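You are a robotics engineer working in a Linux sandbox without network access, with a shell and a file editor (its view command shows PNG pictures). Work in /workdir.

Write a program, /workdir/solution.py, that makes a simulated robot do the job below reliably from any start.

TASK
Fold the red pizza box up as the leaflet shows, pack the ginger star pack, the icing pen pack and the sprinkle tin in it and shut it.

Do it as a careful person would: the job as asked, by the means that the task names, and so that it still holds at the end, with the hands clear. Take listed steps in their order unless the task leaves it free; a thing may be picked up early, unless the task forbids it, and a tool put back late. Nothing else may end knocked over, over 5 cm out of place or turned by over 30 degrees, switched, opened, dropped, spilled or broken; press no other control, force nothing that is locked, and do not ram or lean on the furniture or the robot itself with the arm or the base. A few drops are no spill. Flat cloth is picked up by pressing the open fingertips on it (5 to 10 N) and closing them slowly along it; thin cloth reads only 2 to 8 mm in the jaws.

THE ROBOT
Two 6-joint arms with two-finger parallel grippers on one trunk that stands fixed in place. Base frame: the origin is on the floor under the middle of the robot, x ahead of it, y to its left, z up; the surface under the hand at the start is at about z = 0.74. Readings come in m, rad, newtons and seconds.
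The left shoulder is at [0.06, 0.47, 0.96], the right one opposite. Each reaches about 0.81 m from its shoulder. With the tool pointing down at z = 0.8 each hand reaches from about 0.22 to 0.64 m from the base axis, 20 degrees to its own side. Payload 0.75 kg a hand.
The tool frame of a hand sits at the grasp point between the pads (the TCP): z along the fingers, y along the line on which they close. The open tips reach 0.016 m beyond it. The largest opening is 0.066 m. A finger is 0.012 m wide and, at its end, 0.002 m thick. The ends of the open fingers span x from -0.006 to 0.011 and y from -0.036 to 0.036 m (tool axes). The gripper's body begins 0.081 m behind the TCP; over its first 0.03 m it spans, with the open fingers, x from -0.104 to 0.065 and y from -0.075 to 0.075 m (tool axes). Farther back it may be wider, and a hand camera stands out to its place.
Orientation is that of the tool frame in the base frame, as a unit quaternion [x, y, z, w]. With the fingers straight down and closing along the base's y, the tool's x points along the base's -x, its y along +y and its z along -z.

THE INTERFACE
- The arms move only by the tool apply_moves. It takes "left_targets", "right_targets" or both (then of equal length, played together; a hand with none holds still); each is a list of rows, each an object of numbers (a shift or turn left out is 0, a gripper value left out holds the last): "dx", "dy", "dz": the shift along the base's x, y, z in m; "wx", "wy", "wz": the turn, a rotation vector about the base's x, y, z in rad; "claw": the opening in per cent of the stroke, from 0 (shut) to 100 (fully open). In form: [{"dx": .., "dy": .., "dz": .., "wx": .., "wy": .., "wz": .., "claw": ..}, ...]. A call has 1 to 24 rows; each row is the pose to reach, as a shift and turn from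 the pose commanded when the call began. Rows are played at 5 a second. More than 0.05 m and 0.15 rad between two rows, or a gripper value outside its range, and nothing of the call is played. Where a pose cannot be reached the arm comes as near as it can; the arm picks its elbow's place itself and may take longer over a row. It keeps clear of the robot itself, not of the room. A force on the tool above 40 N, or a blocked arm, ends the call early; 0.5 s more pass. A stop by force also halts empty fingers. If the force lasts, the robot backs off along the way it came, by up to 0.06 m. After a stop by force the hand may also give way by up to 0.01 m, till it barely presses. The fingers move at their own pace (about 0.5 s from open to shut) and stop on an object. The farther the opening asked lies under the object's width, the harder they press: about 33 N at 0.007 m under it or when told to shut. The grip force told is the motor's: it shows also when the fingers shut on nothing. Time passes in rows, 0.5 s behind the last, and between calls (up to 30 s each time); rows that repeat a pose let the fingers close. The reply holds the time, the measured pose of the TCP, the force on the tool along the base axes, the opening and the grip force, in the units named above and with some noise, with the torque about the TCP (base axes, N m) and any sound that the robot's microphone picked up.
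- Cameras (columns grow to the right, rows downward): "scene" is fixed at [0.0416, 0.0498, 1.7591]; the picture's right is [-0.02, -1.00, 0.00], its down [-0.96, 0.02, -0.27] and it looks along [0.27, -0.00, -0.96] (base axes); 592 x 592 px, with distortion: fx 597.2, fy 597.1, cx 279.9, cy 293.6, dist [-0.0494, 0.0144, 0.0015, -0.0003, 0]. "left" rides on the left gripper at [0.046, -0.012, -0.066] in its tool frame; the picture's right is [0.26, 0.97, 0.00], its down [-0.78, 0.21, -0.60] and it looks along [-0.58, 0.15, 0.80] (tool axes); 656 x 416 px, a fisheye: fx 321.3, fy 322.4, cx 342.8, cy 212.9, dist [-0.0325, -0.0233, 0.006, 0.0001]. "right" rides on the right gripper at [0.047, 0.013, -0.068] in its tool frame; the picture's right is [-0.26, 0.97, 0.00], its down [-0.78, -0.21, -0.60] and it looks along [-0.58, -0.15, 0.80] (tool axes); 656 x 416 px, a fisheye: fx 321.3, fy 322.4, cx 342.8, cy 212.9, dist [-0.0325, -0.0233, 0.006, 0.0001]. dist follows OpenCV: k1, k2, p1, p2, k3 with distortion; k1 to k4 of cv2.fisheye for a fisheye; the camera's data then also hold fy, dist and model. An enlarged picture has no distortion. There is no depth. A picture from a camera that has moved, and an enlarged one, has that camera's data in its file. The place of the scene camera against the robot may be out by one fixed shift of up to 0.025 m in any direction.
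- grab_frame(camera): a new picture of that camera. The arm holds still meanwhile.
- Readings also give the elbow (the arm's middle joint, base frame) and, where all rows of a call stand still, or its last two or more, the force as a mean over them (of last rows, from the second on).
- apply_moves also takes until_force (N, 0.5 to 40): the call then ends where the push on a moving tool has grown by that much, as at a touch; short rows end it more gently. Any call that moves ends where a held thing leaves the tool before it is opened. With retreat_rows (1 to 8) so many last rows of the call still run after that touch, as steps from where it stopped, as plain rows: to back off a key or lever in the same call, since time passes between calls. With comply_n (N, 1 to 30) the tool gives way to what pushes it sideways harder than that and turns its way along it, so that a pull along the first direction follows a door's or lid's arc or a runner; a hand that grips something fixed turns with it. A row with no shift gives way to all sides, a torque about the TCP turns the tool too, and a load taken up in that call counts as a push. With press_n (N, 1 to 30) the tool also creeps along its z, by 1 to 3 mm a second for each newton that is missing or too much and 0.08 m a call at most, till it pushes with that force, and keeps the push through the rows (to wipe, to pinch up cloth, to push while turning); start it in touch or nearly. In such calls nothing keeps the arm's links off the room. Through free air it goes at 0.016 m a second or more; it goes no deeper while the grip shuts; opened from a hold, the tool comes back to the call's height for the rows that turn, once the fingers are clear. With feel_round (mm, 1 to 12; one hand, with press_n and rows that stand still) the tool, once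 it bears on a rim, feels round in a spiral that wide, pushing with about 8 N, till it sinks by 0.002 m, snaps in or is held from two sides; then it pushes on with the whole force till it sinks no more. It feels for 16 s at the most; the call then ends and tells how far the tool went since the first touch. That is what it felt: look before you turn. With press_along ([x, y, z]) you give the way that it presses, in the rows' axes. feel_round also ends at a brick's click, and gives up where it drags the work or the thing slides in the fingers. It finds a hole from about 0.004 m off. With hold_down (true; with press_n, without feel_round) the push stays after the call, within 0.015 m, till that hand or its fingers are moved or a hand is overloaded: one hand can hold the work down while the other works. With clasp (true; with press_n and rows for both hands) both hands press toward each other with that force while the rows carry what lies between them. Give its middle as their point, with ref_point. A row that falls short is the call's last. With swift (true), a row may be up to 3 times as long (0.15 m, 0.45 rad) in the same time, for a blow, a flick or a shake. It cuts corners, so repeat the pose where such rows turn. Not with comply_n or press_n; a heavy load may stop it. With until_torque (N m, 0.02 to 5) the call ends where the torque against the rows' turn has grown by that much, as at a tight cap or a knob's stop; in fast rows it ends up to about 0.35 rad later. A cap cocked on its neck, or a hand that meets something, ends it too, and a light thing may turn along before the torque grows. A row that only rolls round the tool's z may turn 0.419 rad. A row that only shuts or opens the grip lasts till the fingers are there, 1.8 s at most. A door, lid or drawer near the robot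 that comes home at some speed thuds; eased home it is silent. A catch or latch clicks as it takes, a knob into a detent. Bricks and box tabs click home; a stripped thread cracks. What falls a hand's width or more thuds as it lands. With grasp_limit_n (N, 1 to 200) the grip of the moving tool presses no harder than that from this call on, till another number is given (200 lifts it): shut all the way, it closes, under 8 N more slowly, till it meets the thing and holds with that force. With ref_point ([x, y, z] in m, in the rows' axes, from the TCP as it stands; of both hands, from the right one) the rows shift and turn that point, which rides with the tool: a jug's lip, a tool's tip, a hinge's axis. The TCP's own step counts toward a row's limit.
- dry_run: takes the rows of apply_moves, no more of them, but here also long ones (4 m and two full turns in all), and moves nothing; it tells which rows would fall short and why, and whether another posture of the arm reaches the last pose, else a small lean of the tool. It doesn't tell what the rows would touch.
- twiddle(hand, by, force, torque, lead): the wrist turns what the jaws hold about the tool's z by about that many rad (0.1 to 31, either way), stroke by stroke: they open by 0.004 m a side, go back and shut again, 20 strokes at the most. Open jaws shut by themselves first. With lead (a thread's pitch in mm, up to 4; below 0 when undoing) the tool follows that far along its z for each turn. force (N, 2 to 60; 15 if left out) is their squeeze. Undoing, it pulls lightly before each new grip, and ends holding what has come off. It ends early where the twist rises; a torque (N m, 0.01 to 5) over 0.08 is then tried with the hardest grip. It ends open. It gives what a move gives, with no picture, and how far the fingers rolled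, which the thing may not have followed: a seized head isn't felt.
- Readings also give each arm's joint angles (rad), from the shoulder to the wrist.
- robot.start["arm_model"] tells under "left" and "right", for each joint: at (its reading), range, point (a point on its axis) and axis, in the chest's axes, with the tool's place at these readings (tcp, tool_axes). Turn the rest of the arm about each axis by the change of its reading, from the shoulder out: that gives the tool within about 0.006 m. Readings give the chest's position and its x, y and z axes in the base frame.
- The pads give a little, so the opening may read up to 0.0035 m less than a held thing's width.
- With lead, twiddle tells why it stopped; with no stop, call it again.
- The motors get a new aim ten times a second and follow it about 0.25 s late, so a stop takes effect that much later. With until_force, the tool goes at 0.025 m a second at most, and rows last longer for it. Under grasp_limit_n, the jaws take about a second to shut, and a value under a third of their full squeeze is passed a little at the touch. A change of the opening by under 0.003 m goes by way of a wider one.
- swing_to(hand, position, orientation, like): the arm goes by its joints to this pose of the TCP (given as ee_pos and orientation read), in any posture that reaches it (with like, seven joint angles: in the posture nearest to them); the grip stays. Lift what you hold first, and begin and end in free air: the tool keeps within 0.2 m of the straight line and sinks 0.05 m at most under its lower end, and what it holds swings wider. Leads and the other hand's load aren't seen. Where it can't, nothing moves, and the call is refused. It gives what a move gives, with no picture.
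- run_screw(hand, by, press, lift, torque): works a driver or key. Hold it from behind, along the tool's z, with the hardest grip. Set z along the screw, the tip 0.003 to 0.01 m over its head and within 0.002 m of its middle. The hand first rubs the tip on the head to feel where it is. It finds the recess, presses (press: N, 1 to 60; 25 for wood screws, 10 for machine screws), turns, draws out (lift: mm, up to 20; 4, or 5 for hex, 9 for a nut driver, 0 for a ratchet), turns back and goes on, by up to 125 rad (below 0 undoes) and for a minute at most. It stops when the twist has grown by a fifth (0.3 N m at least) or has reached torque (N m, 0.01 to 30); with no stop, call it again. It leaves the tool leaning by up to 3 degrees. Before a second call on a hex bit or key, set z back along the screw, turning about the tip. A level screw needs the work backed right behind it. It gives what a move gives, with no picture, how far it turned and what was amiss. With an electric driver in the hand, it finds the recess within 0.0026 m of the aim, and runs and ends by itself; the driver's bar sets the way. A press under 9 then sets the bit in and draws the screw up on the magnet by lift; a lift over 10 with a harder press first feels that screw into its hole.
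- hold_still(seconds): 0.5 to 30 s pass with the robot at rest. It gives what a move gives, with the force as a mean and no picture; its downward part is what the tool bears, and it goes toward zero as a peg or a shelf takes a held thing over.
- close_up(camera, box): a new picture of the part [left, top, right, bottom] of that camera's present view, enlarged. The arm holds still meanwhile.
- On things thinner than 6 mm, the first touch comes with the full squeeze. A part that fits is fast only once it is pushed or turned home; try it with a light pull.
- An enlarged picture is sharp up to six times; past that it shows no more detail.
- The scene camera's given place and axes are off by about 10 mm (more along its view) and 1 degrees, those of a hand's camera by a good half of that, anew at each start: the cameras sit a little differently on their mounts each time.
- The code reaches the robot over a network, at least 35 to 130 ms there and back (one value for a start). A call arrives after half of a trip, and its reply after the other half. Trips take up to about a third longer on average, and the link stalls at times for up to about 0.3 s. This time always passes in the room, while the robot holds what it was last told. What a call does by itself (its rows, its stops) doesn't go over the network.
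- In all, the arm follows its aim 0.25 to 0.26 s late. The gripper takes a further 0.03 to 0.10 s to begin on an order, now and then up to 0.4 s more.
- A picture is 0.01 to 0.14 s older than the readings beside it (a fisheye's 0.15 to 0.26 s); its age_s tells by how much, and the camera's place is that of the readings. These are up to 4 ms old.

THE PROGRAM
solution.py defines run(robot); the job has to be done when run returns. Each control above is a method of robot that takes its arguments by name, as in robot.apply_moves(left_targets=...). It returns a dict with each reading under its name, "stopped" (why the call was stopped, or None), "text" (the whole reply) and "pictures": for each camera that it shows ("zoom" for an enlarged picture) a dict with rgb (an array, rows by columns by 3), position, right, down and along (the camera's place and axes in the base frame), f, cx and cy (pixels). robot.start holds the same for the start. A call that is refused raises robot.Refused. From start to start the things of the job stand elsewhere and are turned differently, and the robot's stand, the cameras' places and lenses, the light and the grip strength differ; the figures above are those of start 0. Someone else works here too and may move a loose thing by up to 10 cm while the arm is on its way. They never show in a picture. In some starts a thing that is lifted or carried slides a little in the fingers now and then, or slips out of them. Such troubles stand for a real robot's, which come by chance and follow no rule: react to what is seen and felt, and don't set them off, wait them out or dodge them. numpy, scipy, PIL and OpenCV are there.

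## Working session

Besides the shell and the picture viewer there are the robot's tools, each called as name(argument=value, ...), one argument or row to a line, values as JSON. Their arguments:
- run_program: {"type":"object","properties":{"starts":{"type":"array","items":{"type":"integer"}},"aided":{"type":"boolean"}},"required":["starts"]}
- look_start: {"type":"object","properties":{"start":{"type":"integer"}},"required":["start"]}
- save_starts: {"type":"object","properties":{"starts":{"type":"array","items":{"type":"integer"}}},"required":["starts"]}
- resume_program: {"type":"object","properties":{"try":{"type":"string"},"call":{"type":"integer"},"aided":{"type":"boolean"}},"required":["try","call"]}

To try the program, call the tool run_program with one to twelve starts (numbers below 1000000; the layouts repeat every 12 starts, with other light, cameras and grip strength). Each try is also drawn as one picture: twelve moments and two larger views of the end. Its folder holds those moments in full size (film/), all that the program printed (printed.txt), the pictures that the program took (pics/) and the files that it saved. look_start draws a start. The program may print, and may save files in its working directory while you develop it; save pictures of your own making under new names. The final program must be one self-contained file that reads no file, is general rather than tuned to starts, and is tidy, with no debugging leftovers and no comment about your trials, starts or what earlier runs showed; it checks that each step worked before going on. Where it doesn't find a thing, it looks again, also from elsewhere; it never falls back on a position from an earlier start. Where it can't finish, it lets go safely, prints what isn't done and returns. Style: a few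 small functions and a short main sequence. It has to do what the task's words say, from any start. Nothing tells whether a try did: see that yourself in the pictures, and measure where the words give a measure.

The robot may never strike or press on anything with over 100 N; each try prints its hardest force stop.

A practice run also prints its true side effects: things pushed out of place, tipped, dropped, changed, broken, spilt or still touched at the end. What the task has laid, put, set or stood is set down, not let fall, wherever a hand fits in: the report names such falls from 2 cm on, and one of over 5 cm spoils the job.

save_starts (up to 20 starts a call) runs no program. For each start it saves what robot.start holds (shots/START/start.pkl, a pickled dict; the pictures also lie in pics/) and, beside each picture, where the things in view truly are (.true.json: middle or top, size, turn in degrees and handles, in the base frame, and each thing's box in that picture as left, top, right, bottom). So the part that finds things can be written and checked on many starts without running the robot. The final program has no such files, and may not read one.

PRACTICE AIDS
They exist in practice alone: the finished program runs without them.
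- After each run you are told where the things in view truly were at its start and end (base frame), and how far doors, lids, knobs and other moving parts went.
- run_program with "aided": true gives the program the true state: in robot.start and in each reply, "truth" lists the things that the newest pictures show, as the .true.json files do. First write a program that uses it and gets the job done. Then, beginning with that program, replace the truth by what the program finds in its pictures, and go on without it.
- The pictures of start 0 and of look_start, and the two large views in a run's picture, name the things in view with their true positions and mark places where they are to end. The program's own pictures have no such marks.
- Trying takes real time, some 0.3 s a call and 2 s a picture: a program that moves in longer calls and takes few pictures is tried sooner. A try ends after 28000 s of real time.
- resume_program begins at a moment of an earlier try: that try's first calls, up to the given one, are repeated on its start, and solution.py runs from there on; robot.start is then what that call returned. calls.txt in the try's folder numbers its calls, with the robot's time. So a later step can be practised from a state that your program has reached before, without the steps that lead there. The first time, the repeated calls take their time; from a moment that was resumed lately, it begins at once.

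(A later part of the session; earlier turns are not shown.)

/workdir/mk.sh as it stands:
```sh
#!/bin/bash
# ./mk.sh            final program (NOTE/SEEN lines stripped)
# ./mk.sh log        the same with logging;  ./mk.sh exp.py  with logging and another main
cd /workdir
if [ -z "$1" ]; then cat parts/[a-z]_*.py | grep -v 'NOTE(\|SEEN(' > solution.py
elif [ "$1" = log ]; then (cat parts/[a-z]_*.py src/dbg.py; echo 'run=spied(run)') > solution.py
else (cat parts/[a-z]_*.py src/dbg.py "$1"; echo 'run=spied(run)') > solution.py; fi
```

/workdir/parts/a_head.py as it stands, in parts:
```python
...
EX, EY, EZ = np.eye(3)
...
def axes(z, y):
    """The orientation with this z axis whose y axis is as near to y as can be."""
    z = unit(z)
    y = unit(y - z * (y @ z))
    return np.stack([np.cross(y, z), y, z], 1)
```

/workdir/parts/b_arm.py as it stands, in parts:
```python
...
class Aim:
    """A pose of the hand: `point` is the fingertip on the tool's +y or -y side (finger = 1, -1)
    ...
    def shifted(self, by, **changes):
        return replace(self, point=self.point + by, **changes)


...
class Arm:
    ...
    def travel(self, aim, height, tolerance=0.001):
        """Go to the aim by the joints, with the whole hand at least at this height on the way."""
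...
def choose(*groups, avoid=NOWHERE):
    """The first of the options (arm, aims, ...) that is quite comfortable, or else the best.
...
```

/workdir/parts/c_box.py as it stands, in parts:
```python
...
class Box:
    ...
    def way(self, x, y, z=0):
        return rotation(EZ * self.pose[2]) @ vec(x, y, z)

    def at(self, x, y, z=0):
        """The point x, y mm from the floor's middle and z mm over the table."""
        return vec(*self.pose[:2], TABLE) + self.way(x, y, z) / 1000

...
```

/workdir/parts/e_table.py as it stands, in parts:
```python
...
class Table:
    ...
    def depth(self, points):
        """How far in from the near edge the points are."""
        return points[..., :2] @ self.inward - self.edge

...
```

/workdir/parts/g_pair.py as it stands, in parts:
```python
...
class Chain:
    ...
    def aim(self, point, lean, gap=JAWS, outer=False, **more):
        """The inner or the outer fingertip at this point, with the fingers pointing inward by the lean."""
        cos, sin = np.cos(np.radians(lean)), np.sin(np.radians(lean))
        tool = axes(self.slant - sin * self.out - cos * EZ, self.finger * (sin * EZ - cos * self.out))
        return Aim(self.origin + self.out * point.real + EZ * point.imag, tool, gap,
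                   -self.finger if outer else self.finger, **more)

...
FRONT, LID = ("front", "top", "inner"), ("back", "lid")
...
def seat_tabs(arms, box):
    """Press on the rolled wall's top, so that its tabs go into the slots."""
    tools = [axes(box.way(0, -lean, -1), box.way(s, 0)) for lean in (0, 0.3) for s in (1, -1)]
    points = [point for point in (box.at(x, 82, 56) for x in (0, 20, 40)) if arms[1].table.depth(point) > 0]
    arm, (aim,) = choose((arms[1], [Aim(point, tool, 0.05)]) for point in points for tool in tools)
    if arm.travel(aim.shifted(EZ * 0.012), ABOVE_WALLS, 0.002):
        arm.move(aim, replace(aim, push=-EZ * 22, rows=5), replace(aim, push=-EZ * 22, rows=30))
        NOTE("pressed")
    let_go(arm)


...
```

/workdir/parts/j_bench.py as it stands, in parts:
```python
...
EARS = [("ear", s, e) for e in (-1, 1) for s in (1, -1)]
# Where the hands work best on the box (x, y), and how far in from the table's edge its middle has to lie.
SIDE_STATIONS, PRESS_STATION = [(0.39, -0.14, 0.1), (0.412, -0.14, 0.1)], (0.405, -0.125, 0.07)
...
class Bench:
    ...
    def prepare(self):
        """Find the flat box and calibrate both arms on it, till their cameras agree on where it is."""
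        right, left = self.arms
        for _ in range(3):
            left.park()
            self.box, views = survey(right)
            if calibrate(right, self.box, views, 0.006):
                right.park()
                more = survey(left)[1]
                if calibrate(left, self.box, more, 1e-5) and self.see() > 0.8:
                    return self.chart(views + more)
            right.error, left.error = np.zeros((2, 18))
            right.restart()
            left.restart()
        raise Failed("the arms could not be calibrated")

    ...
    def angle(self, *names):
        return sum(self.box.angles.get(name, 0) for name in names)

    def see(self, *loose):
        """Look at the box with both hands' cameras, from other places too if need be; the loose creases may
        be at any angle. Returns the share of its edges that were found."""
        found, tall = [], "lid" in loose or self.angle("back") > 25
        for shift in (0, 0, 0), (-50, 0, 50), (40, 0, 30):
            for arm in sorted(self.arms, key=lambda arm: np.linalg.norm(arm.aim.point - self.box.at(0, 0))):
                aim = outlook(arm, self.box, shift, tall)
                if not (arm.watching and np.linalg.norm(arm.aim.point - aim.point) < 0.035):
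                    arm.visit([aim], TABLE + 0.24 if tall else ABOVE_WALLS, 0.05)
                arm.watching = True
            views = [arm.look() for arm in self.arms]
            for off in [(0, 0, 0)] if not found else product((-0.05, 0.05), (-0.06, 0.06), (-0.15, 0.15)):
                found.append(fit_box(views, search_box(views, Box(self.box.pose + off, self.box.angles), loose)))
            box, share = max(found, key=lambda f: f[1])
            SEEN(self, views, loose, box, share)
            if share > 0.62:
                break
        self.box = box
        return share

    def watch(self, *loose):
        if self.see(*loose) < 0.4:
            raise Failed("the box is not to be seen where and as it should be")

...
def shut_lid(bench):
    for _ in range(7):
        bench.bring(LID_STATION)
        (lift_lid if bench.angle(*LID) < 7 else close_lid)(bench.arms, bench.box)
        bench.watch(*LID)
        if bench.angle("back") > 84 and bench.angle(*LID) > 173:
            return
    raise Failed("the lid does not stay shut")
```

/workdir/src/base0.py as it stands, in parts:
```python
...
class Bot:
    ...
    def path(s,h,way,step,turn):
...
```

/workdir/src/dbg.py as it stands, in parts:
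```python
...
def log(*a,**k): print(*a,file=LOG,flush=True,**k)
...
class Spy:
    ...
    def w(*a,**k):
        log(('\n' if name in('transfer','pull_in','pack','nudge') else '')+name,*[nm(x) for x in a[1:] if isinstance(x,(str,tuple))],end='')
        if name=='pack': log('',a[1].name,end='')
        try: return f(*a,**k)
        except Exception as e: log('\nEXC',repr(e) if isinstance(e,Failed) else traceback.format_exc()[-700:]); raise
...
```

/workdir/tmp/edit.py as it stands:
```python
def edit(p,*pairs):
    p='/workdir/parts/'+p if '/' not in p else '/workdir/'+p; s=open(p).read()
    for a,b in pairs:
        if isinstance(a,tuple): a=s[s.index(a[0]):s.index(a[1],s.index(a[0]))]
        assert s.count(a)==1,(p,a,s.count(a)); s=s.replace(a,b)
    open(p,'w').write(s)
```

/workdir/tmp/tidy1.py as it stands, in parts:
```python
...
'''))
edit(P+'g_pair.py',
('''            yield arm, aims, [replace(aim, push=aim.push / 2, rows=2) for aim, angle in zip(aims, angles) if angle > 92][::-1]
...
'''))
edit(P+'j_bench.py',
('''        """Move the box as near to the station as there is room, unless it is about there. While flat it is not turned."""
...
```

```bash
cd /workdir; python3 - <<'EOF'
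import glob,re
for f in sorted(glob.glob('runs/05[78]_*/log.txt')):
    s=open(f).read(); out=[]
    for m in re.finditer(r'\ntransfer(.*?)(?=\n(?:transfer|nudge|pull_in|pack|lift_lid)|=> #|\Z)',s,re.S):
        t=m[1]; g=re.search(r'gripped.*?w(\d+) G(\d+)',t)
        out.append(('g%s/%s'%g.groups() if g else 'nogrip')+('' if 'carried' in t else ' BACK' if '     back' in t else ' LOST'))
    print(f.split('/')[1],out)
EOF
sed -n '/^pack/,/lift_lid/p' runs/058_start114/log.txt | cut -c1-330 | head -50
```

```text
057_start103 ['g50/31', 'g37/32', 'g45/33']
057_start108 ['g51/19', 'g37/28', 'g45/28']
057_start109 ['g51/17', 'g37/17', 'g45/18']
057_start110 ['g51/21', 'g37/23', 'g45/23 BACK', 'g44/23']
057_start111 ['g51/17', 'g37/21', 'g45/18']
057_start112 ['g50/30 BACK', 'g51/30', 'g37/30', 'g45/30']
057_start114 ['g50/32', 'g37/32', 'g44/34']
057_start44 ['g37/31', 'g44/32', 'g50/32', 'g37/33', 'g44/32']
057_start68 []
057_start98 ['g51/20', 'g37/25', 'g45/20', 'g45/20']
058_start101 ['g50/30 BACK', 'g50/29', 'g37/32', 'g44/30']
058_start102 ['g50/31', 'g37/32 LOST', 'g37/33', 'g44/33']
058_start113 ['g51/21', 'g37/23', 'g45/22']
058_start114 ['g50/32', 'g37/32 LOST', 'g37/33 LOST', 'g37/32', 'g44/31']
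058_start115 ['g50/21', 'g37/31', 'g45/27 BACK', 'g45/28']
058_start118 ['g51/20', 'g37/20', 'g45/20']
058_start119 ['g50/31', 'g37/32', 'g44/33']
058_start68 ['g37/22', 'g45/18', 'g51/17', 'g37/22', 'g45/18']
058_start80 []
058_start92 ['g38/23', 'g45/21', 'g50/22', 'g37/23', 'g44/20']
058_start98 ['g51/20', 'g37/25', 'g45/20', 'g44/20']
058_start99 ['nogrip LOST', 'g51/18', 'g37/27', 'g44/23']
pack ginger star pack => #43 t1971 q0.87 414 85 -1  | T  | err [ 1 -3  0] ear--=4 top=-9 ear+-=4 inner=4
 [goal 0.4 0.06 0]carry_box => #44 t2015 q0.81 402 63 1  | T  | err [ 0 -4  0] ear--=5 top=-9 ear+-=4 inner=4 flap=4
 #45 err(0 -1 -0) [saw 0.446] [lies 153 260 199 323]
transfer
     gripped  | l [202 260  10] e[-2  2 -2] w50 G32 F[ 0 -1  0]  true [202. 260.] z13 yaw57 tilt0
     carried  | l [-1 17 50] e[0 1 0] w50 G32 F[ 7 -6 -3]  true [-1. 18.] z54 yaw1 tilt0
     set  | l [-1 18 14] e[ 0  2 -1] w50 G32 F[0 0 2]  true [-1. 19.] z19 yaw1 tilt0 => #46 t2059 q0.79 402 63 1  | T  | err [ 0 -4  0] ear--=5 ear-+=-4 top=-9 ear+-=4 inner=4 flap=4
 #47 err(1 -1 0) [saw 0.843] [lies -59 57 -4 49]
nudge
     set  | l [ 0 -1 16] e[ 1  0 -1] w50 G0 F[ 6 -6 -3]  true [-1. 34.] z16 yaw1 tilt0 => #48 t2092 q0.80 402 68 1  | T  | err [ 0 -4  0] ear--=6 ear-+=-4 top=-10 ear+-=4 inner=4 flap=4
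 #49 err(1 -1 0) [saw 0.822] [lies -58 58 10 64]
pack icing pen pack => #50 t2107 q0.81 402 68 1  | T  | err [ 0 -3  0] ear--=5 ear-+=-4 top=-10 ear+-=4 inner=4 flap=4
 #51 err(-0 -1 0) [saw 0.343] [lies 6 120 187 277]
transfer
     gripped  | l [ 63 228   8] e[ 2 -1  2] w37 G32 F[-2  1  1]  true [ 61. 230.] z10 yaw-31 tilt0 => #52 t2145 q0.77 402 68 1  | T  | err [ 0 -4  0] ear--=6 ear-+=-4 top=-10 ear+-=5 inner=4 flap=4
 #53 err(-1 -1 -0) [saw 0.168] [lies 3 116 184 276]
transfer
     gripped  | l [ 62 225   7] e[ 4 -1  1] w37 G33 F[-6  3  3]  true [ 58. 229.] z10 yaw-32 tilt0 => #54 t2178 q0.80 402 68 1  | T  | err [ 0 -4  0] ear--=6 ear-+=-4 top=-10 ear+-=4 inner=4 flap=4
 #55 err(-1 -1 1) [saw 0.401] [lies 4 117 181 273]
transfer
     gripped  | l [ 58 224   5] e[-1  0 -1] w37 G32 F[ 4 -2 -1]  true [ 58. 225.] z10 yaw-33 tilt0
     carried  | l [  1 -30  44] e[ 1 -1  0] w37 G32 F[ 6 -7 -1]  true [  1. -29.] z50 yaw1 tilt0
     set  | l [  0 -27   8] e[ 0  2 -1] w37 G33 F[0 1 7]  true [  1. -26.] z13 yaw-0 tilt0 => #56 t2222 q0.81 402 73 1  | T  | err [ 1 -3  0] ear--=6 ear-+=-4 top=-10 ear+-=4 inner=4 flap=4
 #57 err(1 -2 -0) [saw 0.677] [lies -55 56 -48 -8]
nudge
     set  | l [  1 -38  12] e[-1  0  1] w50 G0 F[ 3 -5 -1]  true [-0. -7.] z13 yaw-0 tilt0 => #58 t2269 q0.84 402 74 1  | T  | err [ 1 -3  0] ear--=5 top=-11 inner=4
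 #59 err(0 -1 0) [saw 0.578] [lies -56 54 -24 14]
pack sprinkle tin => #60 t2284 q0.83 402 73 1  | T  | err [ 1 -3  0] ear--=6 top=-11 ear+-=4 inner=4
 #61 err(-2 -1 0) [saw 0.187] [lies -83 -37 183 229]
transfer
     gripped  | l [-63 202  12] e[-1  0  0] w44 G31 F[ 2 -2  0]  true [-60. 203.] z13 yaw26 tilt0
     carried  | l [  1 -59  51] e[0 1 1] w44 G31 F[-3  3  0]  true [  2. -56.] z53 yaw-63 tilt0
     set  | l [  0 -58  14] e[-1  2 -1] w44 G31 F[0 0 5]  true [ -0. -55.] z16 yaw-63 tilt0 => #62 t2320 q0.82 402 74 1  | T  | err [ 1 -3  0] ear--=6 top=-12 ear+-=4 inner=4
 #63 err(2 -1 0) [saw 0.504] [lies -22 24 -75 -29]lift_lid [c 0.4]
```

```bash
cd /workdir; awk '{t=$0; if (match(t,/[0-9.]+ s/)) print}' runs/058_start114/calls.txt | sed -n '1,3p' | cut -c1-250; grep -nE ' 21[12][0-9](\.[0-9]+)? ' runs/058_start114/calls.txt | cut -c1-260 | head -20; for s in 101 115; do grep -B2 -A2 '     back ' runs/058_start$s/log.txt | cut -c1-250; done; grep -B3 -A3 -m1 '^transfer' runs/058_start99/log.txt | cut -c1-250
```

```text
1 1.6 s apply_moves
2 2.4 s apply_moves
3 4.8 s apply_moves
972:972 2113.2 s apply_moves
973:973 2114.6 s apply_moves
974:974 2115.3 s apply_moves
975:975 2115.4 s grab_frame
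976:976 2117.9 s apply_moves
977:977 2119.3 s apply_moves
978:978 2120.7 s apply_moves
979:979 2122.0 s apply_moves
980:980 2123.4 s apply_moves
981:981 2124.8 s apply_moves
982:982 2126.2 s apply_moves
983:983 2127.7 s apply_moves
984:984 2129.9 s apply_moves
transfer
     gripped  | l [164 307  12] e[ 1 -1  0] w50 G30 F[-5  0  1]  true [161. 308.] z13 yaw36 tilt0
     back  | l [162 302  18] e[-1 -6  6] w50 G30 F[0 0 2] => #48 t2173 q0.82 399 59 0  | T  | err  ear--=4 ear-+=-4 top=-6
 #49 err(2 -0 -1) [saw 0.441] [lies 98 223 250 358]
transfer
transfer
     gripped  | l [-24 206  12] e[0 2 0] w45 G27 F[ 2 -1  0]  true [-23. 207.] z13 yaw-17 tilt0
     back  | l [-19 202  14] e[ 5 -2  2] w45 G28 F[2 0 2] => #61 t2325 q0.83 399 64 0  | T  | err [ 0 -2  0] ear-+=-4 inner=4 top=-8
 #62 err(-1 -1 0) [saw 0.28] [lies -42 4 182 228]
transfer

pack ginger star pack => #40 t1724 q0.82 400 67 -0  | T  | err [ 1 -2  0] top=-7 ear--=4
 #41 err(1 -0 -1) [saw 0.72] [lies 95 220 144 249]
transfer <STOP row 3 (left hand): the force on the tool passed its limit at 40 > => #42 t1752 q0.82 400 67 -0  | T  | err [ 1 -2  0] top=-7 ear--=4 ear+-=4
 #43 err(-0 -0 -0) [saw 0.617] #44 err(-0 -0 -1) [saw 0.71] [lies 101 221 65 182] [c 0.7]
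transfer
     gripped  | l [159 120   9] e[-3 -1 -3] w51 G18 F[ 8 -5  0]  true [161. 122.] z13 yaw44 tilt0
```

```bash
cd /workdir; sed -n '984,1016p' runs/058_start114/calls.txt | tr '\n' ';' | sed 's/ s apply_moves//g'; echo; grep -o 'start114.*' /dev/null; cat runs/058_start114/printed.txt | head; sed -n '/^pack icing/,/^pack spr/p' runs/058_start102/log.txt | cut -c1-250
```

```text
984 2129.9;985 2132.2;986 2134.8;987 2136.2;988 2137.6;989 2143.0;990 2144.5;991 2145.3;992 2145.3 s grab_frame;993 2145.4 s grab_frame;994 2151.2;995 2152.6;996 2153.4;997 2153.5 s grab_frame;998 2155.9;999 2157.3;1000 2158.7;1001 2160.1;1002 2162.5;1003 2164.8;1004 2167.2;1005 2168.5;1006 2169.9;1007 2175.3;1008 2176.7;1009 2177.5;1010 2177.6 s grab_frame;1011 2177.6 s grab_frame;1012 2183.3;1013 2184.7;1014 2185.4;1015 2185.5 s grab_frame;1016 2187.9;
The box is folded, packed and shut.
pack icing pen pack => #49 t2102 q0.89 402 73 0  | T  | err [ 1 -3  0] ear--=4 inner=4 top=-11
 #50 err(0 -1 0) [saw 0.428] [lies 2 116 184 273]
transfer
     gripped  | l [ 58 226   5] e[-1  1 -1] w37 G32 F[0 1 4]  true [ 59. 227.] z10 yaw-31 tilt0 => #51 t2135 q0.89 402 73 0  | T  | err [ 0 -3  0] ear--=4 inner=4 top=-11
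 #52 err(0 -1 0) [saw 0.44] [lies 1 114 182 272]
transfer
     gripped  | l [ 57 225   5] e[-1  1 -1] w37 G33 F[ 5 -2  0]  true [ 58. 225.] z10 yaw-32 tilt0
     carried  | l [  0 -27  43] e[-1  1 -1] w37 G33 F[ 6 -6 -2]  true [  1. -26.] z48 yaw0 tilt0
     set  | l [ -1 -27   8] e[-2  1 -1] w37 G33 F[0 2 4]  true [ -1. -26.] z13 yaw-1 tilt0 => #53 t2179 q0.89 402 73 0  | T  | err [ 0 -3  0] ear--=5 inner=4 top=-11
 #54 err(1 -1 -0) [saw 0.716] [lies -56 55 -43 -3]
nudge
     set  | l [ -1 -37  11] e[ 0 -1  0] w50 G0 F[ 4 -7 -2]  true [-1. -7.] z13 yaw0 tilt0 => #55 t2212 q0.89 402 73 0  | T  | err [ 0 -3  0] ear-+=-4 ear--=5 inner=4 top=-12
 #56 err(1 -1 0) [saw 0.405] [lies -55 55 -24 15]
pack sprinkle tin => #57 t2228 q0.89 402 73 0  | T  | err [ 0 -3  0] ear--=5 inner=4 top=-12
```

```bash
cd /workdir; cat > tmp/e12.py <<'EOF'
import sys; sys.path.insert(0,'tmp')
from edit import edit
edit('j_bench.py',("self.see() > 0.8:","self.see() > 0.62:"),
 ('bench.angle("back") > 84 and bench.angle(*LID) > 173','bench.angle("back") > 81 and bench.angle(*LID) > 173'))
edit('g_pair.py',(('''    """Press on the rolled wall's top''','''    if arm.travel(aim.shifted(EZ * 0.012)'''),
'''    """Press on the rolled wall's top, so that its tabs go into the slots. The tips' low corners go over its inner side."""
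    def options(lean):
        for x, s in product((0, 20, 40), (1, -1)):
            point = box.at(x, 82 - 17 * lean, 56)
            if arms[1].table.depth(point) > 0:
                yield arms[1], [Aim(point, axes(box.way(0, -lean, -1), box.way(s, 0)), 0.05)]

    arm, (aim,) = choose(options(0), options(0.3))
'''))
edit('g_pair.py',('''so that its tabs go into the slots. The tips' low corners go over its inner side."""''','''over its inner side, so that its tabs go all the way into the slots."""'''))
edit('j_bench.py',("self.see() > 0.62:","self.see() > WELL_SEEN:"),("if share > 0.62:","if share > WELL_SEEN:"),("if self.see(*loose) < 0.4:","if self.see(*loose) < BARELY_SEEN:"),
 ("# Where the hands work best","WELL_SEEN, BARELY_SEEN = 0.62, 0.4\n# Where the hands work best"))
EOF
python3 tmp/e12.py; grep -n -A16 '^def seat_tabs' parts/g_pair.py; cat tmp/drys.sh; cat tmp/dry.py
```

```text
227:def seat_tabs(arms, box):
228-    """Press on the rolled wall's top, over its inner side, so that its tabs go all the way into the slots."""
229-    def options(lean):
230-        for x, s in product((0, 20, 40), (1, -1)):
231-            point = box.at(x, 82 - 17 * lean, 56)
232-            if arms[1].table.depth(point) > 0:
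233-                yield arms[1], [Aim(point, axes(box.way(0, -lean, -1), box.way(s, 0)), 0.05)]
234-
235-    arm, (aim,) = choose(options(0), options(0.3))
236-    if arm.travel(aim.shifted(EZ * 0.012), ABOVE_WALLS, 0.002):
237-        arm.move(aim, replace(aim, push=-EZ * 22, rows=5), replace(aim, push=-EZ * 22, rows=30))
238-        NOTE("pressed")
239-    let_go(arm)
240-
241-
242-def lid_lift(box, finger, lean):
243-    """The aims that raise the flat lid by its flap."""
#!/bin/bash
# tmp/drys.sh PHI SEED...   compact dry runs on random layouts
phi=$1; shift
printf '%s\n' "$@" | OMP_NUM_THREADS=1 OPENBLAS_NUM_THREADS=1 xargs -P2 -I{} sh -c "python3 /workdir/tmp/dry.py 3 {} $phi > /workdir/tmp/dry_${phi}_{}.txt 2>&1"
for s in "$@"; do f=/workdir/tmp/dry_${phi}_$s.txt; grep LAYOUT $f; echo "    " $(grep -o '^[a-z_]* *[a-z+-]*.*\[c \(-0\.[0-9]\|0\|0\.[0-3]\)\]' $f | sed 's/ =>.*//' | cut -c1-44 | sort | uniq | tr '\n' ';') $(grep -o 'NEAR -\?[0-9]*' $f | sort -k2 -n | head -1) $(grep 'EXC\|Stopped\|Error\|is folded' $f | sort | uniq | cut -c1-110); done
# offline smoke test: python3 tmp/dry.py [layout]  (ideal arm; fake box folds by script); needs ./mk.sh log
import pickle,numpy as np,os,sys,json,glob
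os.chdir('/workdir/tmp')
exec(open('/workdir/solution.py').read().replace("open('log.txt','w')","sys.stdout"))
N=int(sys.argv[1]); TT={}
for f in glob.glob(f'/workdir/shots/{N}/pics/*.true.json'):
    j=json.load(open(f)); TT.update({t['name']:t for t in (j['things'] if isinstance(j,dict) else j)})
class Fake:
    Refused=type("Refused",(Exception,),{})
    def __init__(s,n):
        s.start=pickle.load(open(f'/workdir/shots/{n}/start.pkl','rb')); s.start['truth']=[]; s.r=dict(s.start,stopped=None,text=''); s.n=0
    def apply_moves(s,left_targets=None,right_targets=None,**k):
        s.n+=1
        for nm_,rows in(('left',left_targets),('right',right_targets)):
            if not rows: continue
            assert len(rows)<=24; prev=np.zeros(6)
            for r in rows:
                v=np.array([r[k] for k in('dx','dy','dz','wx','wy','wz')]); assert np.linalg.norm((v-prev)[:3])<.05,(v,prev); assert np.linalg.norm(rotvec(rotation(v[3:])@rotation(prev[3:]).T))<.15; prev=v
            a=G.bench.arms[nm_=='left']; tcp,tool=forward(a.q)[:2]
            s.r=dict(s.r); s.r[nm_+'_ee_pos']=tcp+a.shoulder; s.r[nm_+'_orientation']=Rotation.from_matrix(tool).as_quat(); s.r[nm_+'_grip_width']=a.aim.gap; s.r[nm_+'_gripper_force']=a.aim.squeeze*3400; s.r['time_s']+=len(rows)*.2+.5
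            d=a.other.aim.distance(a.aim.hull(LATTICE))
            if d<.015: print(' <NEAR %.0f>'%(d*1e3),end='')
        return s.r
    def grab_frame(s,camera): return dict(pictures=s.start['pictures'],truth=[])
    def hold_still(s,seconds): return s.r
charts=pickle.load(open('/workdir/tmp/charts.pkl','rb'))
if len(sys.argv)>2:
    rng=np.random.default_rng(int(sys.argv[2])); phi=float(sys.argv[3]); U=rng.uniform; Rz=turn(EZ,phi); edge=U(.185,.285); dy=U(.06,.13) if phi<0 else -U(.1,.25) if phi>0 else 0
    def put(name,x,y,yaw): TT[name]=dict(centre=Rz@vec(x,y+dy,0),yaw=yaw+phi)
    bx=edge+U(.12,.3) if not phi else edge+U(.18,.28); yaw=U(-40,40) if not phi else U(-20,20); put('red pizza box',bx,U(-.09,.01),180+yaw)
    bb=Box(vec(*TT['red pizza box']['centre'][:2],np.radians(yaw+phi))); done=[bb.corners()]
    for th,(a,b) in zip(things(),((.3,.43),(.1,.27),(.04,.2))):
        for _ in range(999):
            put(th.name,edge+U(a,b),U(.2,.39),U(0,180)); c=th.corners(vec(*TT[th.name]['centre'][:2],np.radians(TT[th.name]['yaw'])))
            if room(c,*done)>.02: break
        done.append(c)
    foot=max(edge+U(.35,.44),(bb.corners()@Rz)[:,0].max()+.015); ly=dy+U(-.15,.05)
    charts[N%12]=(Rz[:2,0],edge,[np.array([(Rz@vec(foot+a,ly+b,0))[:2] for a in(0,.25) for b in(-.24,.24)])])
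    print('LAYOUT',sys.argv[2:],'edge %.2f foot %.2f'%(edge,foot),*['(%.2f %.2f %.0f)'%(*TT[k]['centre'][:2],TT[k]['yaw']) for k in('red pizza box','ginger star pack','icing pen pack','sprinkle tin')])
if os.environ.get('FAR'):
    n_,x_,y_,w_=os.environ['FAR'].split(','); TT[things()[int(n_)].name]=dict(centre=[float(x_),float(y_),0],yaw=float(w_))
t=TT['red pizza box']; A={}
def survey(arm): arm.mask=np.ones((416,656),np.float32); return Box(vec(*t['centre'][:2],(np.radians(t['yaw']+180)+np.pi)%(2*np.pi)-np.pi)),[]
def fit_arm(*a): return 0
def record(*a,**k): G.records.append(0)
search_box=lambda views,box,loose: box.bent({**{k:0 for k in loose},**A})
fit_box=lambda views,box:(box,.9)
def after(name,fx):
    f=globals()[name]
    def w(*a,**k): r=f(*a,**k); fx(*a); return r
    globals()[name]=w
after('raise_flap',lambda a,b,n:A.update({n:min(A.get(n,0)+(20 if A.get(n,0)<30 else 45),83)})); after('press_side',lambda a,b,n:A.update({n:88})); after('turn_ear',lambda a,b,n:A.update({n:88}))
S=[(40,20,6),(52,56,35),(90,80,99)]; after('roll_front',lambda *a:A.update(zip(FRONT,S.pop(0)))); after('seat_tabs',lambda a,b:setattr(a[0],'clicks',2))
L=[(60,30),(85,55),(90,90)]; after('lift_lid',lambda *a:A.update(back=14,lid=4)); after('close_lid',lambda *a:A.update(zip(LID,L.pop(0))))
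_tr=transfer
def spot(self,view,foot=0):
    G.thing=self
    if self.pose is None: self.pose=vec(*TT[self.name]['centre'][:2],np.radians(TT[self.name]['yaw']))
    return 0.001
Thing.spot=spot
def chart(self,views):
    T=Table.__new__(Table); T.inward,T.edge,T.fixtures=charts[N%12]; self.table=self.arms[0].table=self.arms[1].table=T
    for th in self.things: th.spot(None) if th.name in TT else 0
Bench.chart=chart
u,n_=vec(.731,.682,0),vec(.682,-.731,0)
if N%12==8: LEAF=np.array([vec(.534,-.526,TABLE)+u*a+n_*(-.097+.193*t)+EZ*.265*t for a in np.linspace(-.21,.21,22) for t in np.linspace(0,1,16)])
_adv=Arm.advance; worst=[1]
def adv(self,aim):
    _adv(self,aim)
    if N%12==8:
        d=aim.distance(LEAF)
        if d<.02 and d<worst[0]-.003: print(' <LEAF %.0f %s %s>'%(d*1e3,self.name[0],aim.point.round(2)),end='')
        worst[0]=min(d,worst[0]) if d<.02 else 1
Arm.advance=adv
rb=Fake(N); run(rb); print(rb.n,'calls',rb.r['time_s'])
```

```bash
cd /workdir; ./mk.sh log; cp solution.py tmp/sol_log.py; sed -i "s#/workdir/solution.py#/workdir/tmp/sol_log.py#" tmp/dry.py; timeout 300 python3 tmp/dry.py 8 | grep -A2 'seat_tabs\|is folded\|Stopped' | cut -c1-200
./mk.sh; cp -r parts parts_v11; cp solution.py tmp/final_v11.py; grep -c 'NOTE\|SEEN(' solution.py; python3 -c "import solution"; awk 'length>120' solution.py | wc -l
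nohup sh -c 'for p in 0 -44 44 -22 22; do echo PHI $p; nice tmp/drys.sh $p 101 102 103 104 105 106 107 108; done' > tmp/drys_v11.txt 2>&1 &
```

```text
seat_tabs
     pressed  | l [20 82 56] e[0 0 0] w50 G0 F[1 1 1] => #22 t1188 q0.90 406 -51 0 front=90 top=80 inner=99
 [goal 0.446 -0.0234 -0.175]carry_box => #23 t1223 q0.90 446 -23 -10 
--
The box is folded, packed and shut.

END t2545 real10    
0
0
```

run_program(
  starts=[120,121,122,123,124,125,126,127,128,129,130,131],
)

```text
start 120: the program ran to its end; ended at 2205 s after 1034 calls; force stops 0; side effects: none; picture: runs/059_start120/film.png
truly, at the start (base frame, m): red pizza box middle [0.315, -0.044, 0.741], turned -179.0 degrees; ginger star pack middle [0.548, 0.277, 0.753], turned -11.0 degrees; red pizza box inside top [0.315, -0.046, 0.743], turned -179.0 degrees; icing pen pack middle [0.316, 0.277, 0.75], turned -98.0 degrees; sprinkle tin middle [0.231, 0.228, 0.753], turned -39.0 degrees; red pizza box inner wall middle [0.311, 0.129, 0.741], turned to -0.0 degrees (shut 90.0, open 0.0); red pizza box wall top middle [0.311, 0.099, 0.741], turned to -0.0 degrees (shut 90.0, open 0.0); red pizza box left front ear middle [0.42, 0.071, 0.741], turned to -0.0 degrees (shut 90.0, open 0.0); red pizza box front wall middle [0.312, 0.069, 0.741], turned to -0.0 degrees (shut 90.0, open 0.0); red pizza box right side middle [0.206, -0.046, 0.741], turned to -0.0 degrees (shut 90.0, open 0.0); red pizza box right front ear middle [0.204, 0.066, 0.741], turned to -0.0 degrees (shut 90.0, open 0.0); red pizza box back wall middle [0.317, -0.157, 0.741], turned to -0.0 degrees (shut 90.0, open 0.0); red pizza box left side middle [0.423, -0.041, 0.741], turned to -0.0 degrees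 (shut 90.0, open 0.0); red pizza box right back ear middle [0.209, -0.159, 0.741], turned to 0.0 degrees (shut 90.0, open 0.0); red pizza box left back ear middle [0.425, -0.154, 0.741], turned to 0.0 degrees (shut 90.0, open 0.0); red pizza box lid middle [0.32, -0.265, 0.741], turned to 0.0 degrees (shut 90.0, open 0.0)
truly, at the end (base frame, m): red pizza box middle [0.393, 0.07, 0.741], turned -179.0 degrees; red pizza box inside top [0.393, 0.068, 0.743], turned -179.0 degrees; red pizza box wall top middle [0.392, 0.154, 0.794], turned to 94.4 degrees (shut 90.0, open 0.0); red pizza box front wall middle [0.392, 0.157, 0.768], turned to 89.5 degrees (shut 90.0, open 0.0); red pizza box lid flap middle [0.392, 0.145, 0.773], turned to 87.6 degrees (shut 90.0, open 0.0); red pizza box right lid wing middle [0.319, 0.065, 0.774], turned to 96.3 degrees (shut 90.0, open 0.0); red pizza box right side middle [0.312, 0.069, 0.768], turned to 90.8 degrees (shut 90.0, open 0.0); red pizza box lid middle [0.394, 0.063, 0.795], turned to 92.1 degrees (shut 90.0, open 0.0); red pizza box left side middle [0.474, 0.071, 0.768], turned to 91.2 degrees (shut 90.0, open 0.0)
truly, parts that move: red pizza box inner wall turns from 90 (shut) to 0 (open) degrees: -0 at the start, -0.1 to 106.6 on the way, 84.8 at the end; red pizza box wall top turns from 90 (shut) to 0 (open) degrees: -0 at the start, -0.2 to 97.9 on the way, 94.4 at the end; red pizza box left front ear turns from 90 (shut) to 0 (open) degrees: -0 at the start, -54.1 to 166.4 on the way, 89.6 at the end; red pizza box front wall turns from 90 (shut) to 0 (open) degrees: -0 at the start, -0.1 to 90.5 on the way, 89.5 at the end; red pizza box right side turns from 90 (shut) to 0 (open) degrees: -0 at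 the start, -0 to 155.3 on the way, 90.8 at the end; red pizza box right front ear turns from 90 (shut) to 0 (open) degrees: -0 at the start, -54.9 to 164.9 on the way, 89.6 at the end; red pizza box back wall turns from 90 (shut) to 0 (open) degrees: -0 at the start, -0.6 to 90.5 on the way, 87.6 at the end; red pizza box left side turns from 90 (shut) to 0 (open) degrees: -0 at the start, -0 to 155.3 on the way, 91.2 at the end
The box is folded, packed and shut.

start 121: the program ran to its end; ended at 2380 s after 1087 calls; force stops 0; side effects: none; picture: runs/059_start121/film.png
truly, at the start (base frame, m): red pizza box middle [0.404, -0.022, 0.741], turned -171.0 degrees; ginger star pack middle [0.613, 0.357, 0.753], turned 110.0 degrees; red pizza box inside top [0.404, -0.024, 0.743], turned -171.0 degrees; icing pen pack middle [0.491, 0.359, 0.75], turned -100.0 degrees; sprinkle tin middle [0.314, 0.254, 0.753], turned 58.0 degrees; red pizza box right side middle [0.297, -0.039, 0.741], turned to -0.0 degrees (shut 90.0, open 0.0); red pizza box right front ear middle [0.279, 0.072, 0.741], turned to -0.0 degrees (shut 90.0, open 0.0); red pizza box right back ear middle [0.315, -0.15, 0.741], turned to 0.0 degrees (shut 90.0, open 0.0); red pizza box inner wall middle [0.376, 0.148, 0.741], turned to -0.0 degrees (shut 90.0, open 0.0); red pizza box front wall middle [0.386, 0.09, 0.741], turned to -0.0 degrees (shut 90.0, open 0.0); red pizza box back wall middle [0.422, -0.134, 0.741], turned to -0.0 degrees (shut 90.0, open 0.0); red pizza box wall top middle [0.381, 0.119, 0.741], turned to -0.0 degrees (shut 90.0, open 0.0); red pizza box left front ear middle [0.492, 0.106, 0.741], turned to -0.0 degrees (shut 90.0, open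 0.0); red pizza box right lid wing middle [0.343, -0.259, 0.741], turned to 0.0 degrees (shut 90.0, open 0.0); red pizza box left side middle [0.511, -0.005, 0.741], turned to -0.0 degrees (shut 90.0, open 0.0); red pizza box lid middle [0.439, -0.24, 0.741], turned to 0.0 degrees (shut 90.0, open 0.0)
truly, at the end (base frame, m): red pizza box middle [0.394, 0.071, 0.741], turned -179.0 degrees; red pizza box inside top [0.394, 0.069, 0.743], turned -179.0 degrees; red pizza box wall top middle [0.393, 0.154, 0.795], turned to 90.4 degrees (shut 90.0, open 0.0); red pizza box front wall middle [0.393, 0.157, 0.768], turned to 89.5 degrees (shut 90.0, open 0.0); red pizza box lid flap middle [0.393, 0.146, 0.777], turned to 88.7 degrees (shut 90.0, open 0.0); red pizza box right lid wing middle [0.319, 0.067, 0.776], turned to 96.2 degrees (shut 90.0, open 0.0); red pizza box right side middle [0.312, 0.07, 0.768], turned to 89.5 degrees (shut 90.0, open 0.0); red pizza box lid middle [0.394, 0.063, 0.797], turned to 90.8 degrees (shut 90.0, open 0.0); red pizza box left side middle [0.475, 0.071, 0.768], turned to 89.6 degrees (shut 90.0, open 0.0)
truly, parts that move: red pizza box right side turns from 90 (shut) to 0 (open) degrees: -0 at the start, -0 to 152.9 on the way, 89.5 at the end; red pizza box right front ear turns from 90 (shut) to 0 (open) degrees: -0 at the start, -46.7 to 164.5 on the way, 89.6 at the end; red pizza box right back ear turns from 90 (shut) to 0 (open) degrees: 0 at the start, -47.1 to 164.5 on the way, 91.5 at the end; red pizza box inner wall turns from 90 (shut) to 0 (open) degrees: -0 at the start, -0.2 to 110.7 on the way, 88.9 at the end; red pizza box front wall turns from 90 (shut) to 0 (open) degrees: -0 at the start, -0.1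 to 90.5 on the way, 89.5 at the end; red pizza box back wall turns from 90 (shut) to 0 (open) degrees: -0 at the start, -0.5 to 90.5 on the way, 87.7 at the end; red pizza box wall top turns from 90 (shut) to 0 (open) degrees: -0 at the start, -0.2 to 97.5 on the way, 90.4 at the end; red pizza box left front ear turns from 90 (shut) to 0 (open) degrees: -0 at the start, -35.7 to 166.3 on the way, 89.6 at the end
The box is folded, packed and shut.

start 122: the program ran to its end; ended at 2378 s after 1106 calls; force stops 1, the hardest at 40 N; side effects: none; picture: runs/059_start122/film.png
truly, at the start (base frame, m): red pizza box middle [0.4, -0.038, 0.742], turned -159.0 degrees; ginger star pack middle [0.544, 0.254, 0.753], turned 81.0 degrees; red pizza box inside top [0.4, -0.04, 0.743], turned -159.0 degrees; icing pen pack middle [0.452, 0.254, 0.75], turned -88.0 degrees; sprinkle tin middle [0.369, 0.246, 0.753], turned 172.0 degrees; red pizza box right side middle [0.299, -0.077, 0.742], turned to 0.0 degrees (shut 90.0, open 0.0); red pizza box front wall middle [0.359, 0.067, 0.741], turned to 0.0 degrees (shut 90.0, open 0.0); red pizza box right front ear middle [0.259, 0.028, 0.741], turned to 0.0 degrees (shut 90.0, open 0.0); red pizza box wall top middle [0.349, 0.095, 0.741], turned to 0.0 degrees (shut 90.0, open 0.0); red pizza box back wall middle [0.44, -0.144, 0.742], turned to -0.0 degrees (shut 90.0, open 0.0); red pizza box right back ear middle [0.339, -0.182, 0.742], turned to 0.0 degrees (shut 90.0, open 0.0); red pizza box inner wall middle [0.338, 0.123, 0.741], turned to 0.0 degrees (shut 90.0, open 0.0); red pizza box left side middle [0.501, 0.0, 0.742], turned to 0.0 degrees (shut 90.0, open 0.0); red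 pizza box left front ear middle [0.46, 0.105, 0.741], turned to 0.0 degrees (shut 90.0, open 0.0); red pizza box left back ear middle [0.541, -0.105, 0.742], turned to 0.0 degrees (shut 90.0, open 0.0); red pizza box lid middle [0.479, -0.245, 0.742], turned to 0.0 degrees (shut 90.0, open 0.0)
truly, at the end (base frame, m): red pizza box middle [0.392, 0.068, 0.741], turned -178.0 degrees; red pizza box inside top [0.392, 0.066, 0.743], turned -178.0 degrees; red pizza box wall top middle [0.39, 0.152, 0.794], turned to 91.4 degrees (shut 90.0, open 0.0); red pizza box front wall middle [0.39, 0.155, 0.768], turned to 89.5 degrees (shut 90.0, open 0.0); red pizza box lid flap middle [0.39, 0.143, 0.777], turned to 88.7 degrees (shut 90.0, open 0.0); red pizza box right lid wing middle [0.317, 0.063, 0.776], turned to 96.1 degrees (shut 90.0, open 0.0); red pizza box right side middle [0.311, 0.066, 0.768], turned to 89.8 degrees (shut 90.0, open 0.0); red pizza box lid middle [0.392, 0.061, 0.797], turned to 90.8 degrees (shut 90.0, open 0.0); red pizza box left lid wing middle [0.468, 0.067, 0.776], turned to 93.4 degrees (shut 90.0, open 0.0); red pizza box left side middle [0.474, 0.07, 0.768], turned to 89.9 degrees (shut 90.0, open 0.0); red pizza box right back ear middle [0.342, -0.016, 0.768], turned to 91.3 degrees (shut 90.0, open 0.0)
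truly, parts that move: red pizza box right side turns from 90 (shut) to 0 (open) degrees: 0 at the start, 0 to 154.2 on the way, 89.8 at the end; red pizza box front wall turns from 90 (shut) to 0 (open) degrees: 0 at the start, -0.1 to 90.5 on the way, 89.5 at the end; red pizza box right front ear turns from 90 (shut) to 0 (open) degrees: 0 at the start, -51 to 164.7 on the way, 89.6 at the end; red pizza box wall top turns from 90 (shut) to 0 (open) degrees: 0 at the start, -0.2 to 97.5 on the way, 91.4 at the end; red pizza box back wall turns from 90 (shut) to 0 (open) degrees: -0 at the start, -0.6 to 90.5 on the way, 87.6 at the end; red pizza box right back ear turns from 90 (shut) to 0 (open) degrees: 0 at the start, -51.4 to 166.9 on the way, 91.3 at the end; red pizza box inner wall turns from 90 (shut) to 0 (open) degrees: 0 at the start, -0.1 to 96.4 on the way, 87.8 at the end; red pizza box left side turns from 90 (shut) to 0 (open) degrees: 0 at the start, 0 to 153.9 on the way, 89.9 at the end
The box is folded, packed and shut.

start 123: the program ran to its end; ended at 2332 s after 1123 calls; force stops 2, the hardest at 40 N; side effects: none; picture: runs/059_start123/film.png
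truly, at the start (base frame, m): red pizza box middle [0.384, -0.041, 0.741], turned -149.0 degrees; ginger star pack middle [0.553, 0.266, 0.753], turned -147.0 degrees; red pizza box inside top [0.385, -0.043, 0.743], turned -149.0 degrees; icing pen pack middle [0.414, 0.316, 0.75], turned -27.0 degrees; sprinkle tin middle [0.292, 0.272, 0.753], turned 170.0 degrees; red pizza box right side middle [0.291, -0.097, 0.741], turned to -0.0 degrees (shut 90.0, open 0.0); red pizza box front wall middle [0.326, 0.056, 0.741], turned to -0.0 degrees (shut 90.0, open 0.0); red pizza box right front ear middle [0.234, 0.0, 0.741], turned to -0.0 degrees (shut 90.0, open 0.0); red pizza box wall top middle [0.311, 0.082, 0.741], turned to -0.0 degrees (shut 90.0, open 0.0); red pizza box left side middle [0.477, 0.014, 0.741], turned to -0.0 degrees (shut 90.0, open 0.0); red pizza box back wall middle [0.442, -0.139, 0.741], turned to -0.0 degrees (shut 90.0, open 0.0); red pizza box inner wall middle [0.296, 0.107, 0.741], turned to -0.0 degrees (shut 90.0, open 0.0); red pizza box right back ear middle [0.349, -0.193, 0.741], turned to 0.0 degrees (shut 90.0, open 0.0); red pizza box left front ear middle [0.419, 0.111, 0.741], turned to -0.0 degrees (shut 90.0, open 0.0); red pizza box left back ear middle [0.535, -0.083, 0.741], turned to 0.0 degrees (shut 90.0, open 0.0); red pizza box lid middle [0.497, -0.231, 0.741], turned to 0.0 degrees (shut 90.0, open 0.0)
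truly, at the end (base frame, m): red pizza box middle [0.395, 0.081, 0.741], turned 180.0 degrees; red pizza box inside top [0.395, 0.079, 0.743], turned 180.0 degrees; red pizza box wall top middle [0.395, 0.164, 0.794], turned to 90.8 degrees (shut 90.0, open 0.0); red pizza box front wall middle [0.395, 0.168, 0.768], turned to 89.5 degrees (shut 90.0, open 0.0); red pizza box lid flap middle [0.395, 0.156, 0.776], turned to 88.5 degrees (shut 90.0, open 0.0); red pizza box inner wall middle [0.395, 0.16, 0.768], turned to 88.4 degrees (shut 90.0, open 0.0); red pizza box right lid wing middle [0.32, 0.078, 0.776], turned to 95.7 degrees (shut 90.0, open 0.0); red pizza box right side middle [0.313, 0.081, 0.768], turned to 90.0 degrees (shut 90.0, open 0.0); red pizza box lid middle [0.395, 0.074, 0.796], turned to 91.1 degrees (shut 90.0, open 0.0); red pizza box left side middle [0.476, 0.081, 0.768], turned to 90.5 degrees (shut 90.0, open 0.0)
truly, parts that move: red pizza box right side turns from 90 (shut) to 0 (open) degrees: -0 at the start, -0 to 150.4 on the way, 90 at the end; red pizza box front wall turns from 90 (shut) to 0 (open) degrees: -0 at the start, -0.1 to 90.5 on the way, 89.5 at the end; red pizza box right front ear turns from 90 (shut) to 0 (open) degrees: -0 at the start, -37.1 to 164.1 on the way, 89.6 at the end; red pizza box wall top turns from 90 (shut) to 0 (open) degrees: -0 at the start, -0.2 to 97.6 on the way, 90.8 at the end; red pizza box left side turns from 90 (shut) to 0 (open) degrees: -0 at the start, -0 to 159.8 on the way, 90.5 at the end; red pizza box back wall turns from 90 (shut) to 0 (open) degrees: -0 at the start, -0.9 to 90.5 on the way, 87.6 at the end; red pizza box inner wall turns from 90 (shut) to 0 (open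) degrees: -0 at the start, -0.1 to 114.4 on the way, 88.4 at the end; red pizza box right back ear turns from 90 (shut) to 0 (open) degrees: 0 at the start, -37.5 to 164.3 on the way, 91 at the end
The box is folded, packed and shut.

start 124: the program ran to its end; ended at 2292 s after 1047 calls; force stops 1, the hardest at 40 N; side effects: none; picture: runs/059_start124/film.png
truly, at the start (base frame, m): red pizza box middle [0.502, -0.028, 0.741], turned -179.0 degrees; ginger star pack middle [0.563, 0.31, 0.753], turned -33.0 degrees; red pizza box inside top [0.502, -0.03, 0.743], turned -179.0 degrees; icing pen pack middle [0.384, 0.37, 0.75], turned 95.0 degrees; sprinkle tin middle [0.35, 0.214, 0.753], turned -160.0 degrees; red pizza box right side middle [0.394, -0.029, 0.741], turned to -0.0 degrees (shut 90.0, open 0.0); red pizza box right front ear middle [0.393, 0.083, 0.741], turned to -0.0 degrees (shut 90.0, open 0.0); red pizza box right back ear middle [0.395, -0.142, 0.741], turned to 0.0 degrees (shut 90.0, open 0.0); red pizza box front wall middle [0.501, 0.085, 0.741], turned to -0.0 degrees (shut 90.0, open 0.0); red pizza box back wall middle [0.503, -0.141, 0.741], turned to -0.0 degrees (shut 90.0, open 0.0); red pizza box wall top middle [0.5, 0.115, 0.741], turned to -0.0 degrees (shut 90.0, open 0.0); red pizza box inner wall middle [0.5, 0.145, 0.741], turned to -0.0 degrees (shut 90.0, open 0.0); red pizza box right lid wing middle [0.406, -0.254, 0.741], turned to 0.0 degrees (shut 90.0, open 0.0); red pizza box left side middle [0.61, -0.027, 0.741], turned to -0.0 degrees (shut 90.0, open 0.0); red pizza box lid middle [0.504, -0.249, 0.741], turned to 0.0 degrees (shut 90.0, open 0.0); red pizza box left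 front ear middle [0.609, 0.086, 0.741], turned to -0.0 degrees (shut 90.0, open 0.0)
truly, at the end (base frame, m): red pizza box middle [0.408, 0.065, 0.741], turned -179.0 degrees; red pizza box inside top [0.408, 0.063, 0.743], turned -179.0 degrees; red pizza box wall top middle [0.406, 0.149, 0.795], turned to 89.5 degrees (shut 90.0, open 0.0); red pizza box front wall middle [0.406, 0.152, 0.768], turned to 89.5 degrees (shut 90.0, open 0.0); red pizza box lid flap middle [0.406, 0.14, 0.775], turned to 88.2 degrees (shut 90.0, open 0.0); red pizza box inner wall middle [0.406, 0.145, 0.768], turned to 89.7 degrees (shut 90.0, open 0.0); red pizza box right lid wing middle [0.333, 0.06, 0.775], turned to 96.2 degrees (shut 90.0, open 0.0); red pizza box right side middle [0.326, 0.063, 0.768], turned to 90.2 degrees (shut 90.0, open 0.0); red pizza box lid middle [0.408, 0.058, 0.796], turned to 91.4 degrees (shut 90.0, open 0.0); red pizza box left side middle [0.489, 0.067, 0.768], turned to 89.7 degrees (shut 90.0, open 0.0); red pizza box right back ear middle [0.357, -0.019, 0.768], turned to 91.0 degrees (shut 90.0, open 0.0)
truly, parts that move: red pizza box right side turns from 90 (shut) to 0 (open) degrees: -0 at the start, -0 to 153.6 on the way, 90.2 at the end; red pizza box right front ear turns from 90 (shut) to 0 (open) degrees: -0 at the start, -48.9 to 164.2 on the way, 89.6 at the end; red pizza box right back ear turns from 90 (shut) to 0 (open) degrees: 0 at the start, -49.3 to 163.7 on the way, 91 at the end; red pizza box front wall turns from 90 (shut) to 0 (open) degrees: -0 at the start, -0.1 to 90.5 on the way, 89.5 at the end; red pizza box back wall turns from 90 (shut) to 0 (open) degrees: -0 at the start, -0.8 to 90.5 on the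 way, 87.7 at the end; red pizza box wall top turns from 90 (shut) to 0 (open) degrees: -0 at the start, -0.2 to 97.5 on the way, 89.5 at the end; red pizza box inner wall turns from 90 (shut) to 0 (open) degrees: -0 at the start, -0.2 to 118.8 on the way, 89.7 at the end; red pizza box right lid wing turns from 90 (shut) to 0 (open) degrees: 0 at the start, 0 to 161.6 on the way, 96.2 at the end
The box is folded, packed and shut.

start 125: the program ran to its end; ended at 2497 s after 1136 calls; force stops 1, the hardest at 40 N; side effects: none; picture: runs/059_start125/film.png
truly, at the start (base frame, m): red pizza box middle [0.438, -0.076, 0.741], turned 159.0 degrees; ginger star pack middle [0.558, 0.371, 0.753], turned 36.0 degrees; red pizza box inside top [0.437, -0.078, 0.743], turned 159.0 degrees; icing pen pack middle [0.328, 0.369, 0.75], turned 20.0 degrees; sprinkle tin middle [0.514, 0.26, 0.753], turned -82.0 degrees; red pizza box right side middle [0.337, -0.038, 0.741], turned to -0.0 degrees (shut 90.0, open 0.0); red pizza box right back ear middle [0.297, -0.144, 0.741], turned to 0.0 degrees (shut 90.0, open 0.0); red pizza box right front ear middle [0.376, 0.067, 0.741], turned to -0.0 degrees (shut 90.0, open 0.0); red pizza box back wall middle [0.398, -0.182, 0.741], turned to -0.0 degrees (shut 90.0, open 0.0); red pizza box right lid wing middle [0.268, -0.252, 0.741], turned to 0.0 degrees (shut 90.0, open 0.0); red pizza box front wall middle [0.478, 0.03, 0.741], turned to -0.0 degrees (shut 90.0, open 0.0); red pizza box lid middle [0.36, -0.283, 0.741], turned to 0.0 degrees (shut 90.0, open 0.0); red pizza box wall top middle [0.488, 0.058, 0.741], turned to -0.0 degrees (shut 90.0, open 0.0); red pizza box inner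 wall middle [0.498, 0.085, 0.741], turned to -0.0 degrees (shut 90.0, open 0.0); red pizza box left side middle [0.539, -0.114, 0.741], turned to -0.0 degrees (shut 90.0, open 0.0); red pizza box left back ear middle [0.5, -0.22, 0.741], turned to 0.0 degrees (shut 90.0, open 0.0)
truly, at the end (base frame, m): red pizza box middle [0.4, 0.071, 0.741], turned 180.0 degrees; red pizza box inside top [0.4, 0.07, 0.743], turned 180.0 degrees; red pizza box wall top middle [0.4, 0.155, 0.794], turned to 91.9 degrees (shut 90.0, open 0.0); red pizza box front wall middle [0.4, 0.158, 0.768], turned to 89.5 degrees (shut 90.0, open 0.0); red pizza box lid flap middle [0.4, 0.147, 0.777], turned to 88.8 degrees (shut 90.0, open 0.0); red pizza box right lid wing middle [0.325, 0.069, 0.776], turned to 95.9 degrees (shut 90.0, open 0.0); red pizza box right side middle [0.319, 0.072, 0.768], turned to 90.6 degrees (shut 90.0, open 0.0); red pizza box lid middle [0.4, 0.064, 0.797], turned to 90.7 degrees (shut 90.0, open 0.0); red pizza box left side middle [0.482, 0.071, 0.768], turned to 89.8 degrees (shut 90.0, open 0.0)
truly, parts that move: red pizza box right side turns from 90 (shut) to 0 (open) degrees: -0 at the start, -0 to 151.5 on the way, 90.6 at the end; red pizza box right back ear turns from 90 (shut) to 0 (open) degrees: 0 at the start, -41.4 to 164.8 on the way, 92.6 at the end; red pizza box right front ear turns from 90 (shut) to 0 (open) degrees: -0 at the start, -41 to 165 on the way, 89.6 at the end; red pizza box back wall turns from 90 (shut) to 0 (open) degrees: -0 at the start, -1.3 to 90.6 on the way, 87.8 at the end; red pizza box right lid wing turns from 90 (shut) to 0 (open) degrees: 0 at the start, 0 to 160.8 on the way, 95.9 at the end; red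 pizza box front wall turns from 90 (shut) to 0 (open) degrees: -0 at the start, -0 to 90.5 on the way, 89.5 at the end; red pizza box lid turns from 90 (shut) to 0 (open) degrees: 0 at the start, -1.3 to 90.7 on the way, 90.7 at the end; red pizza box wall top turns from 90 (shut) to 0 (open) degrees: -0 at the start, -0.3 to 97.3 on the way, 91.9 at the end
The box is folded, packed and shut.

start 126: the program ran to its end; ended at 2376 s after 1083 calls; force stops 0; side effects: none; picture: runs/059_start126/film.png
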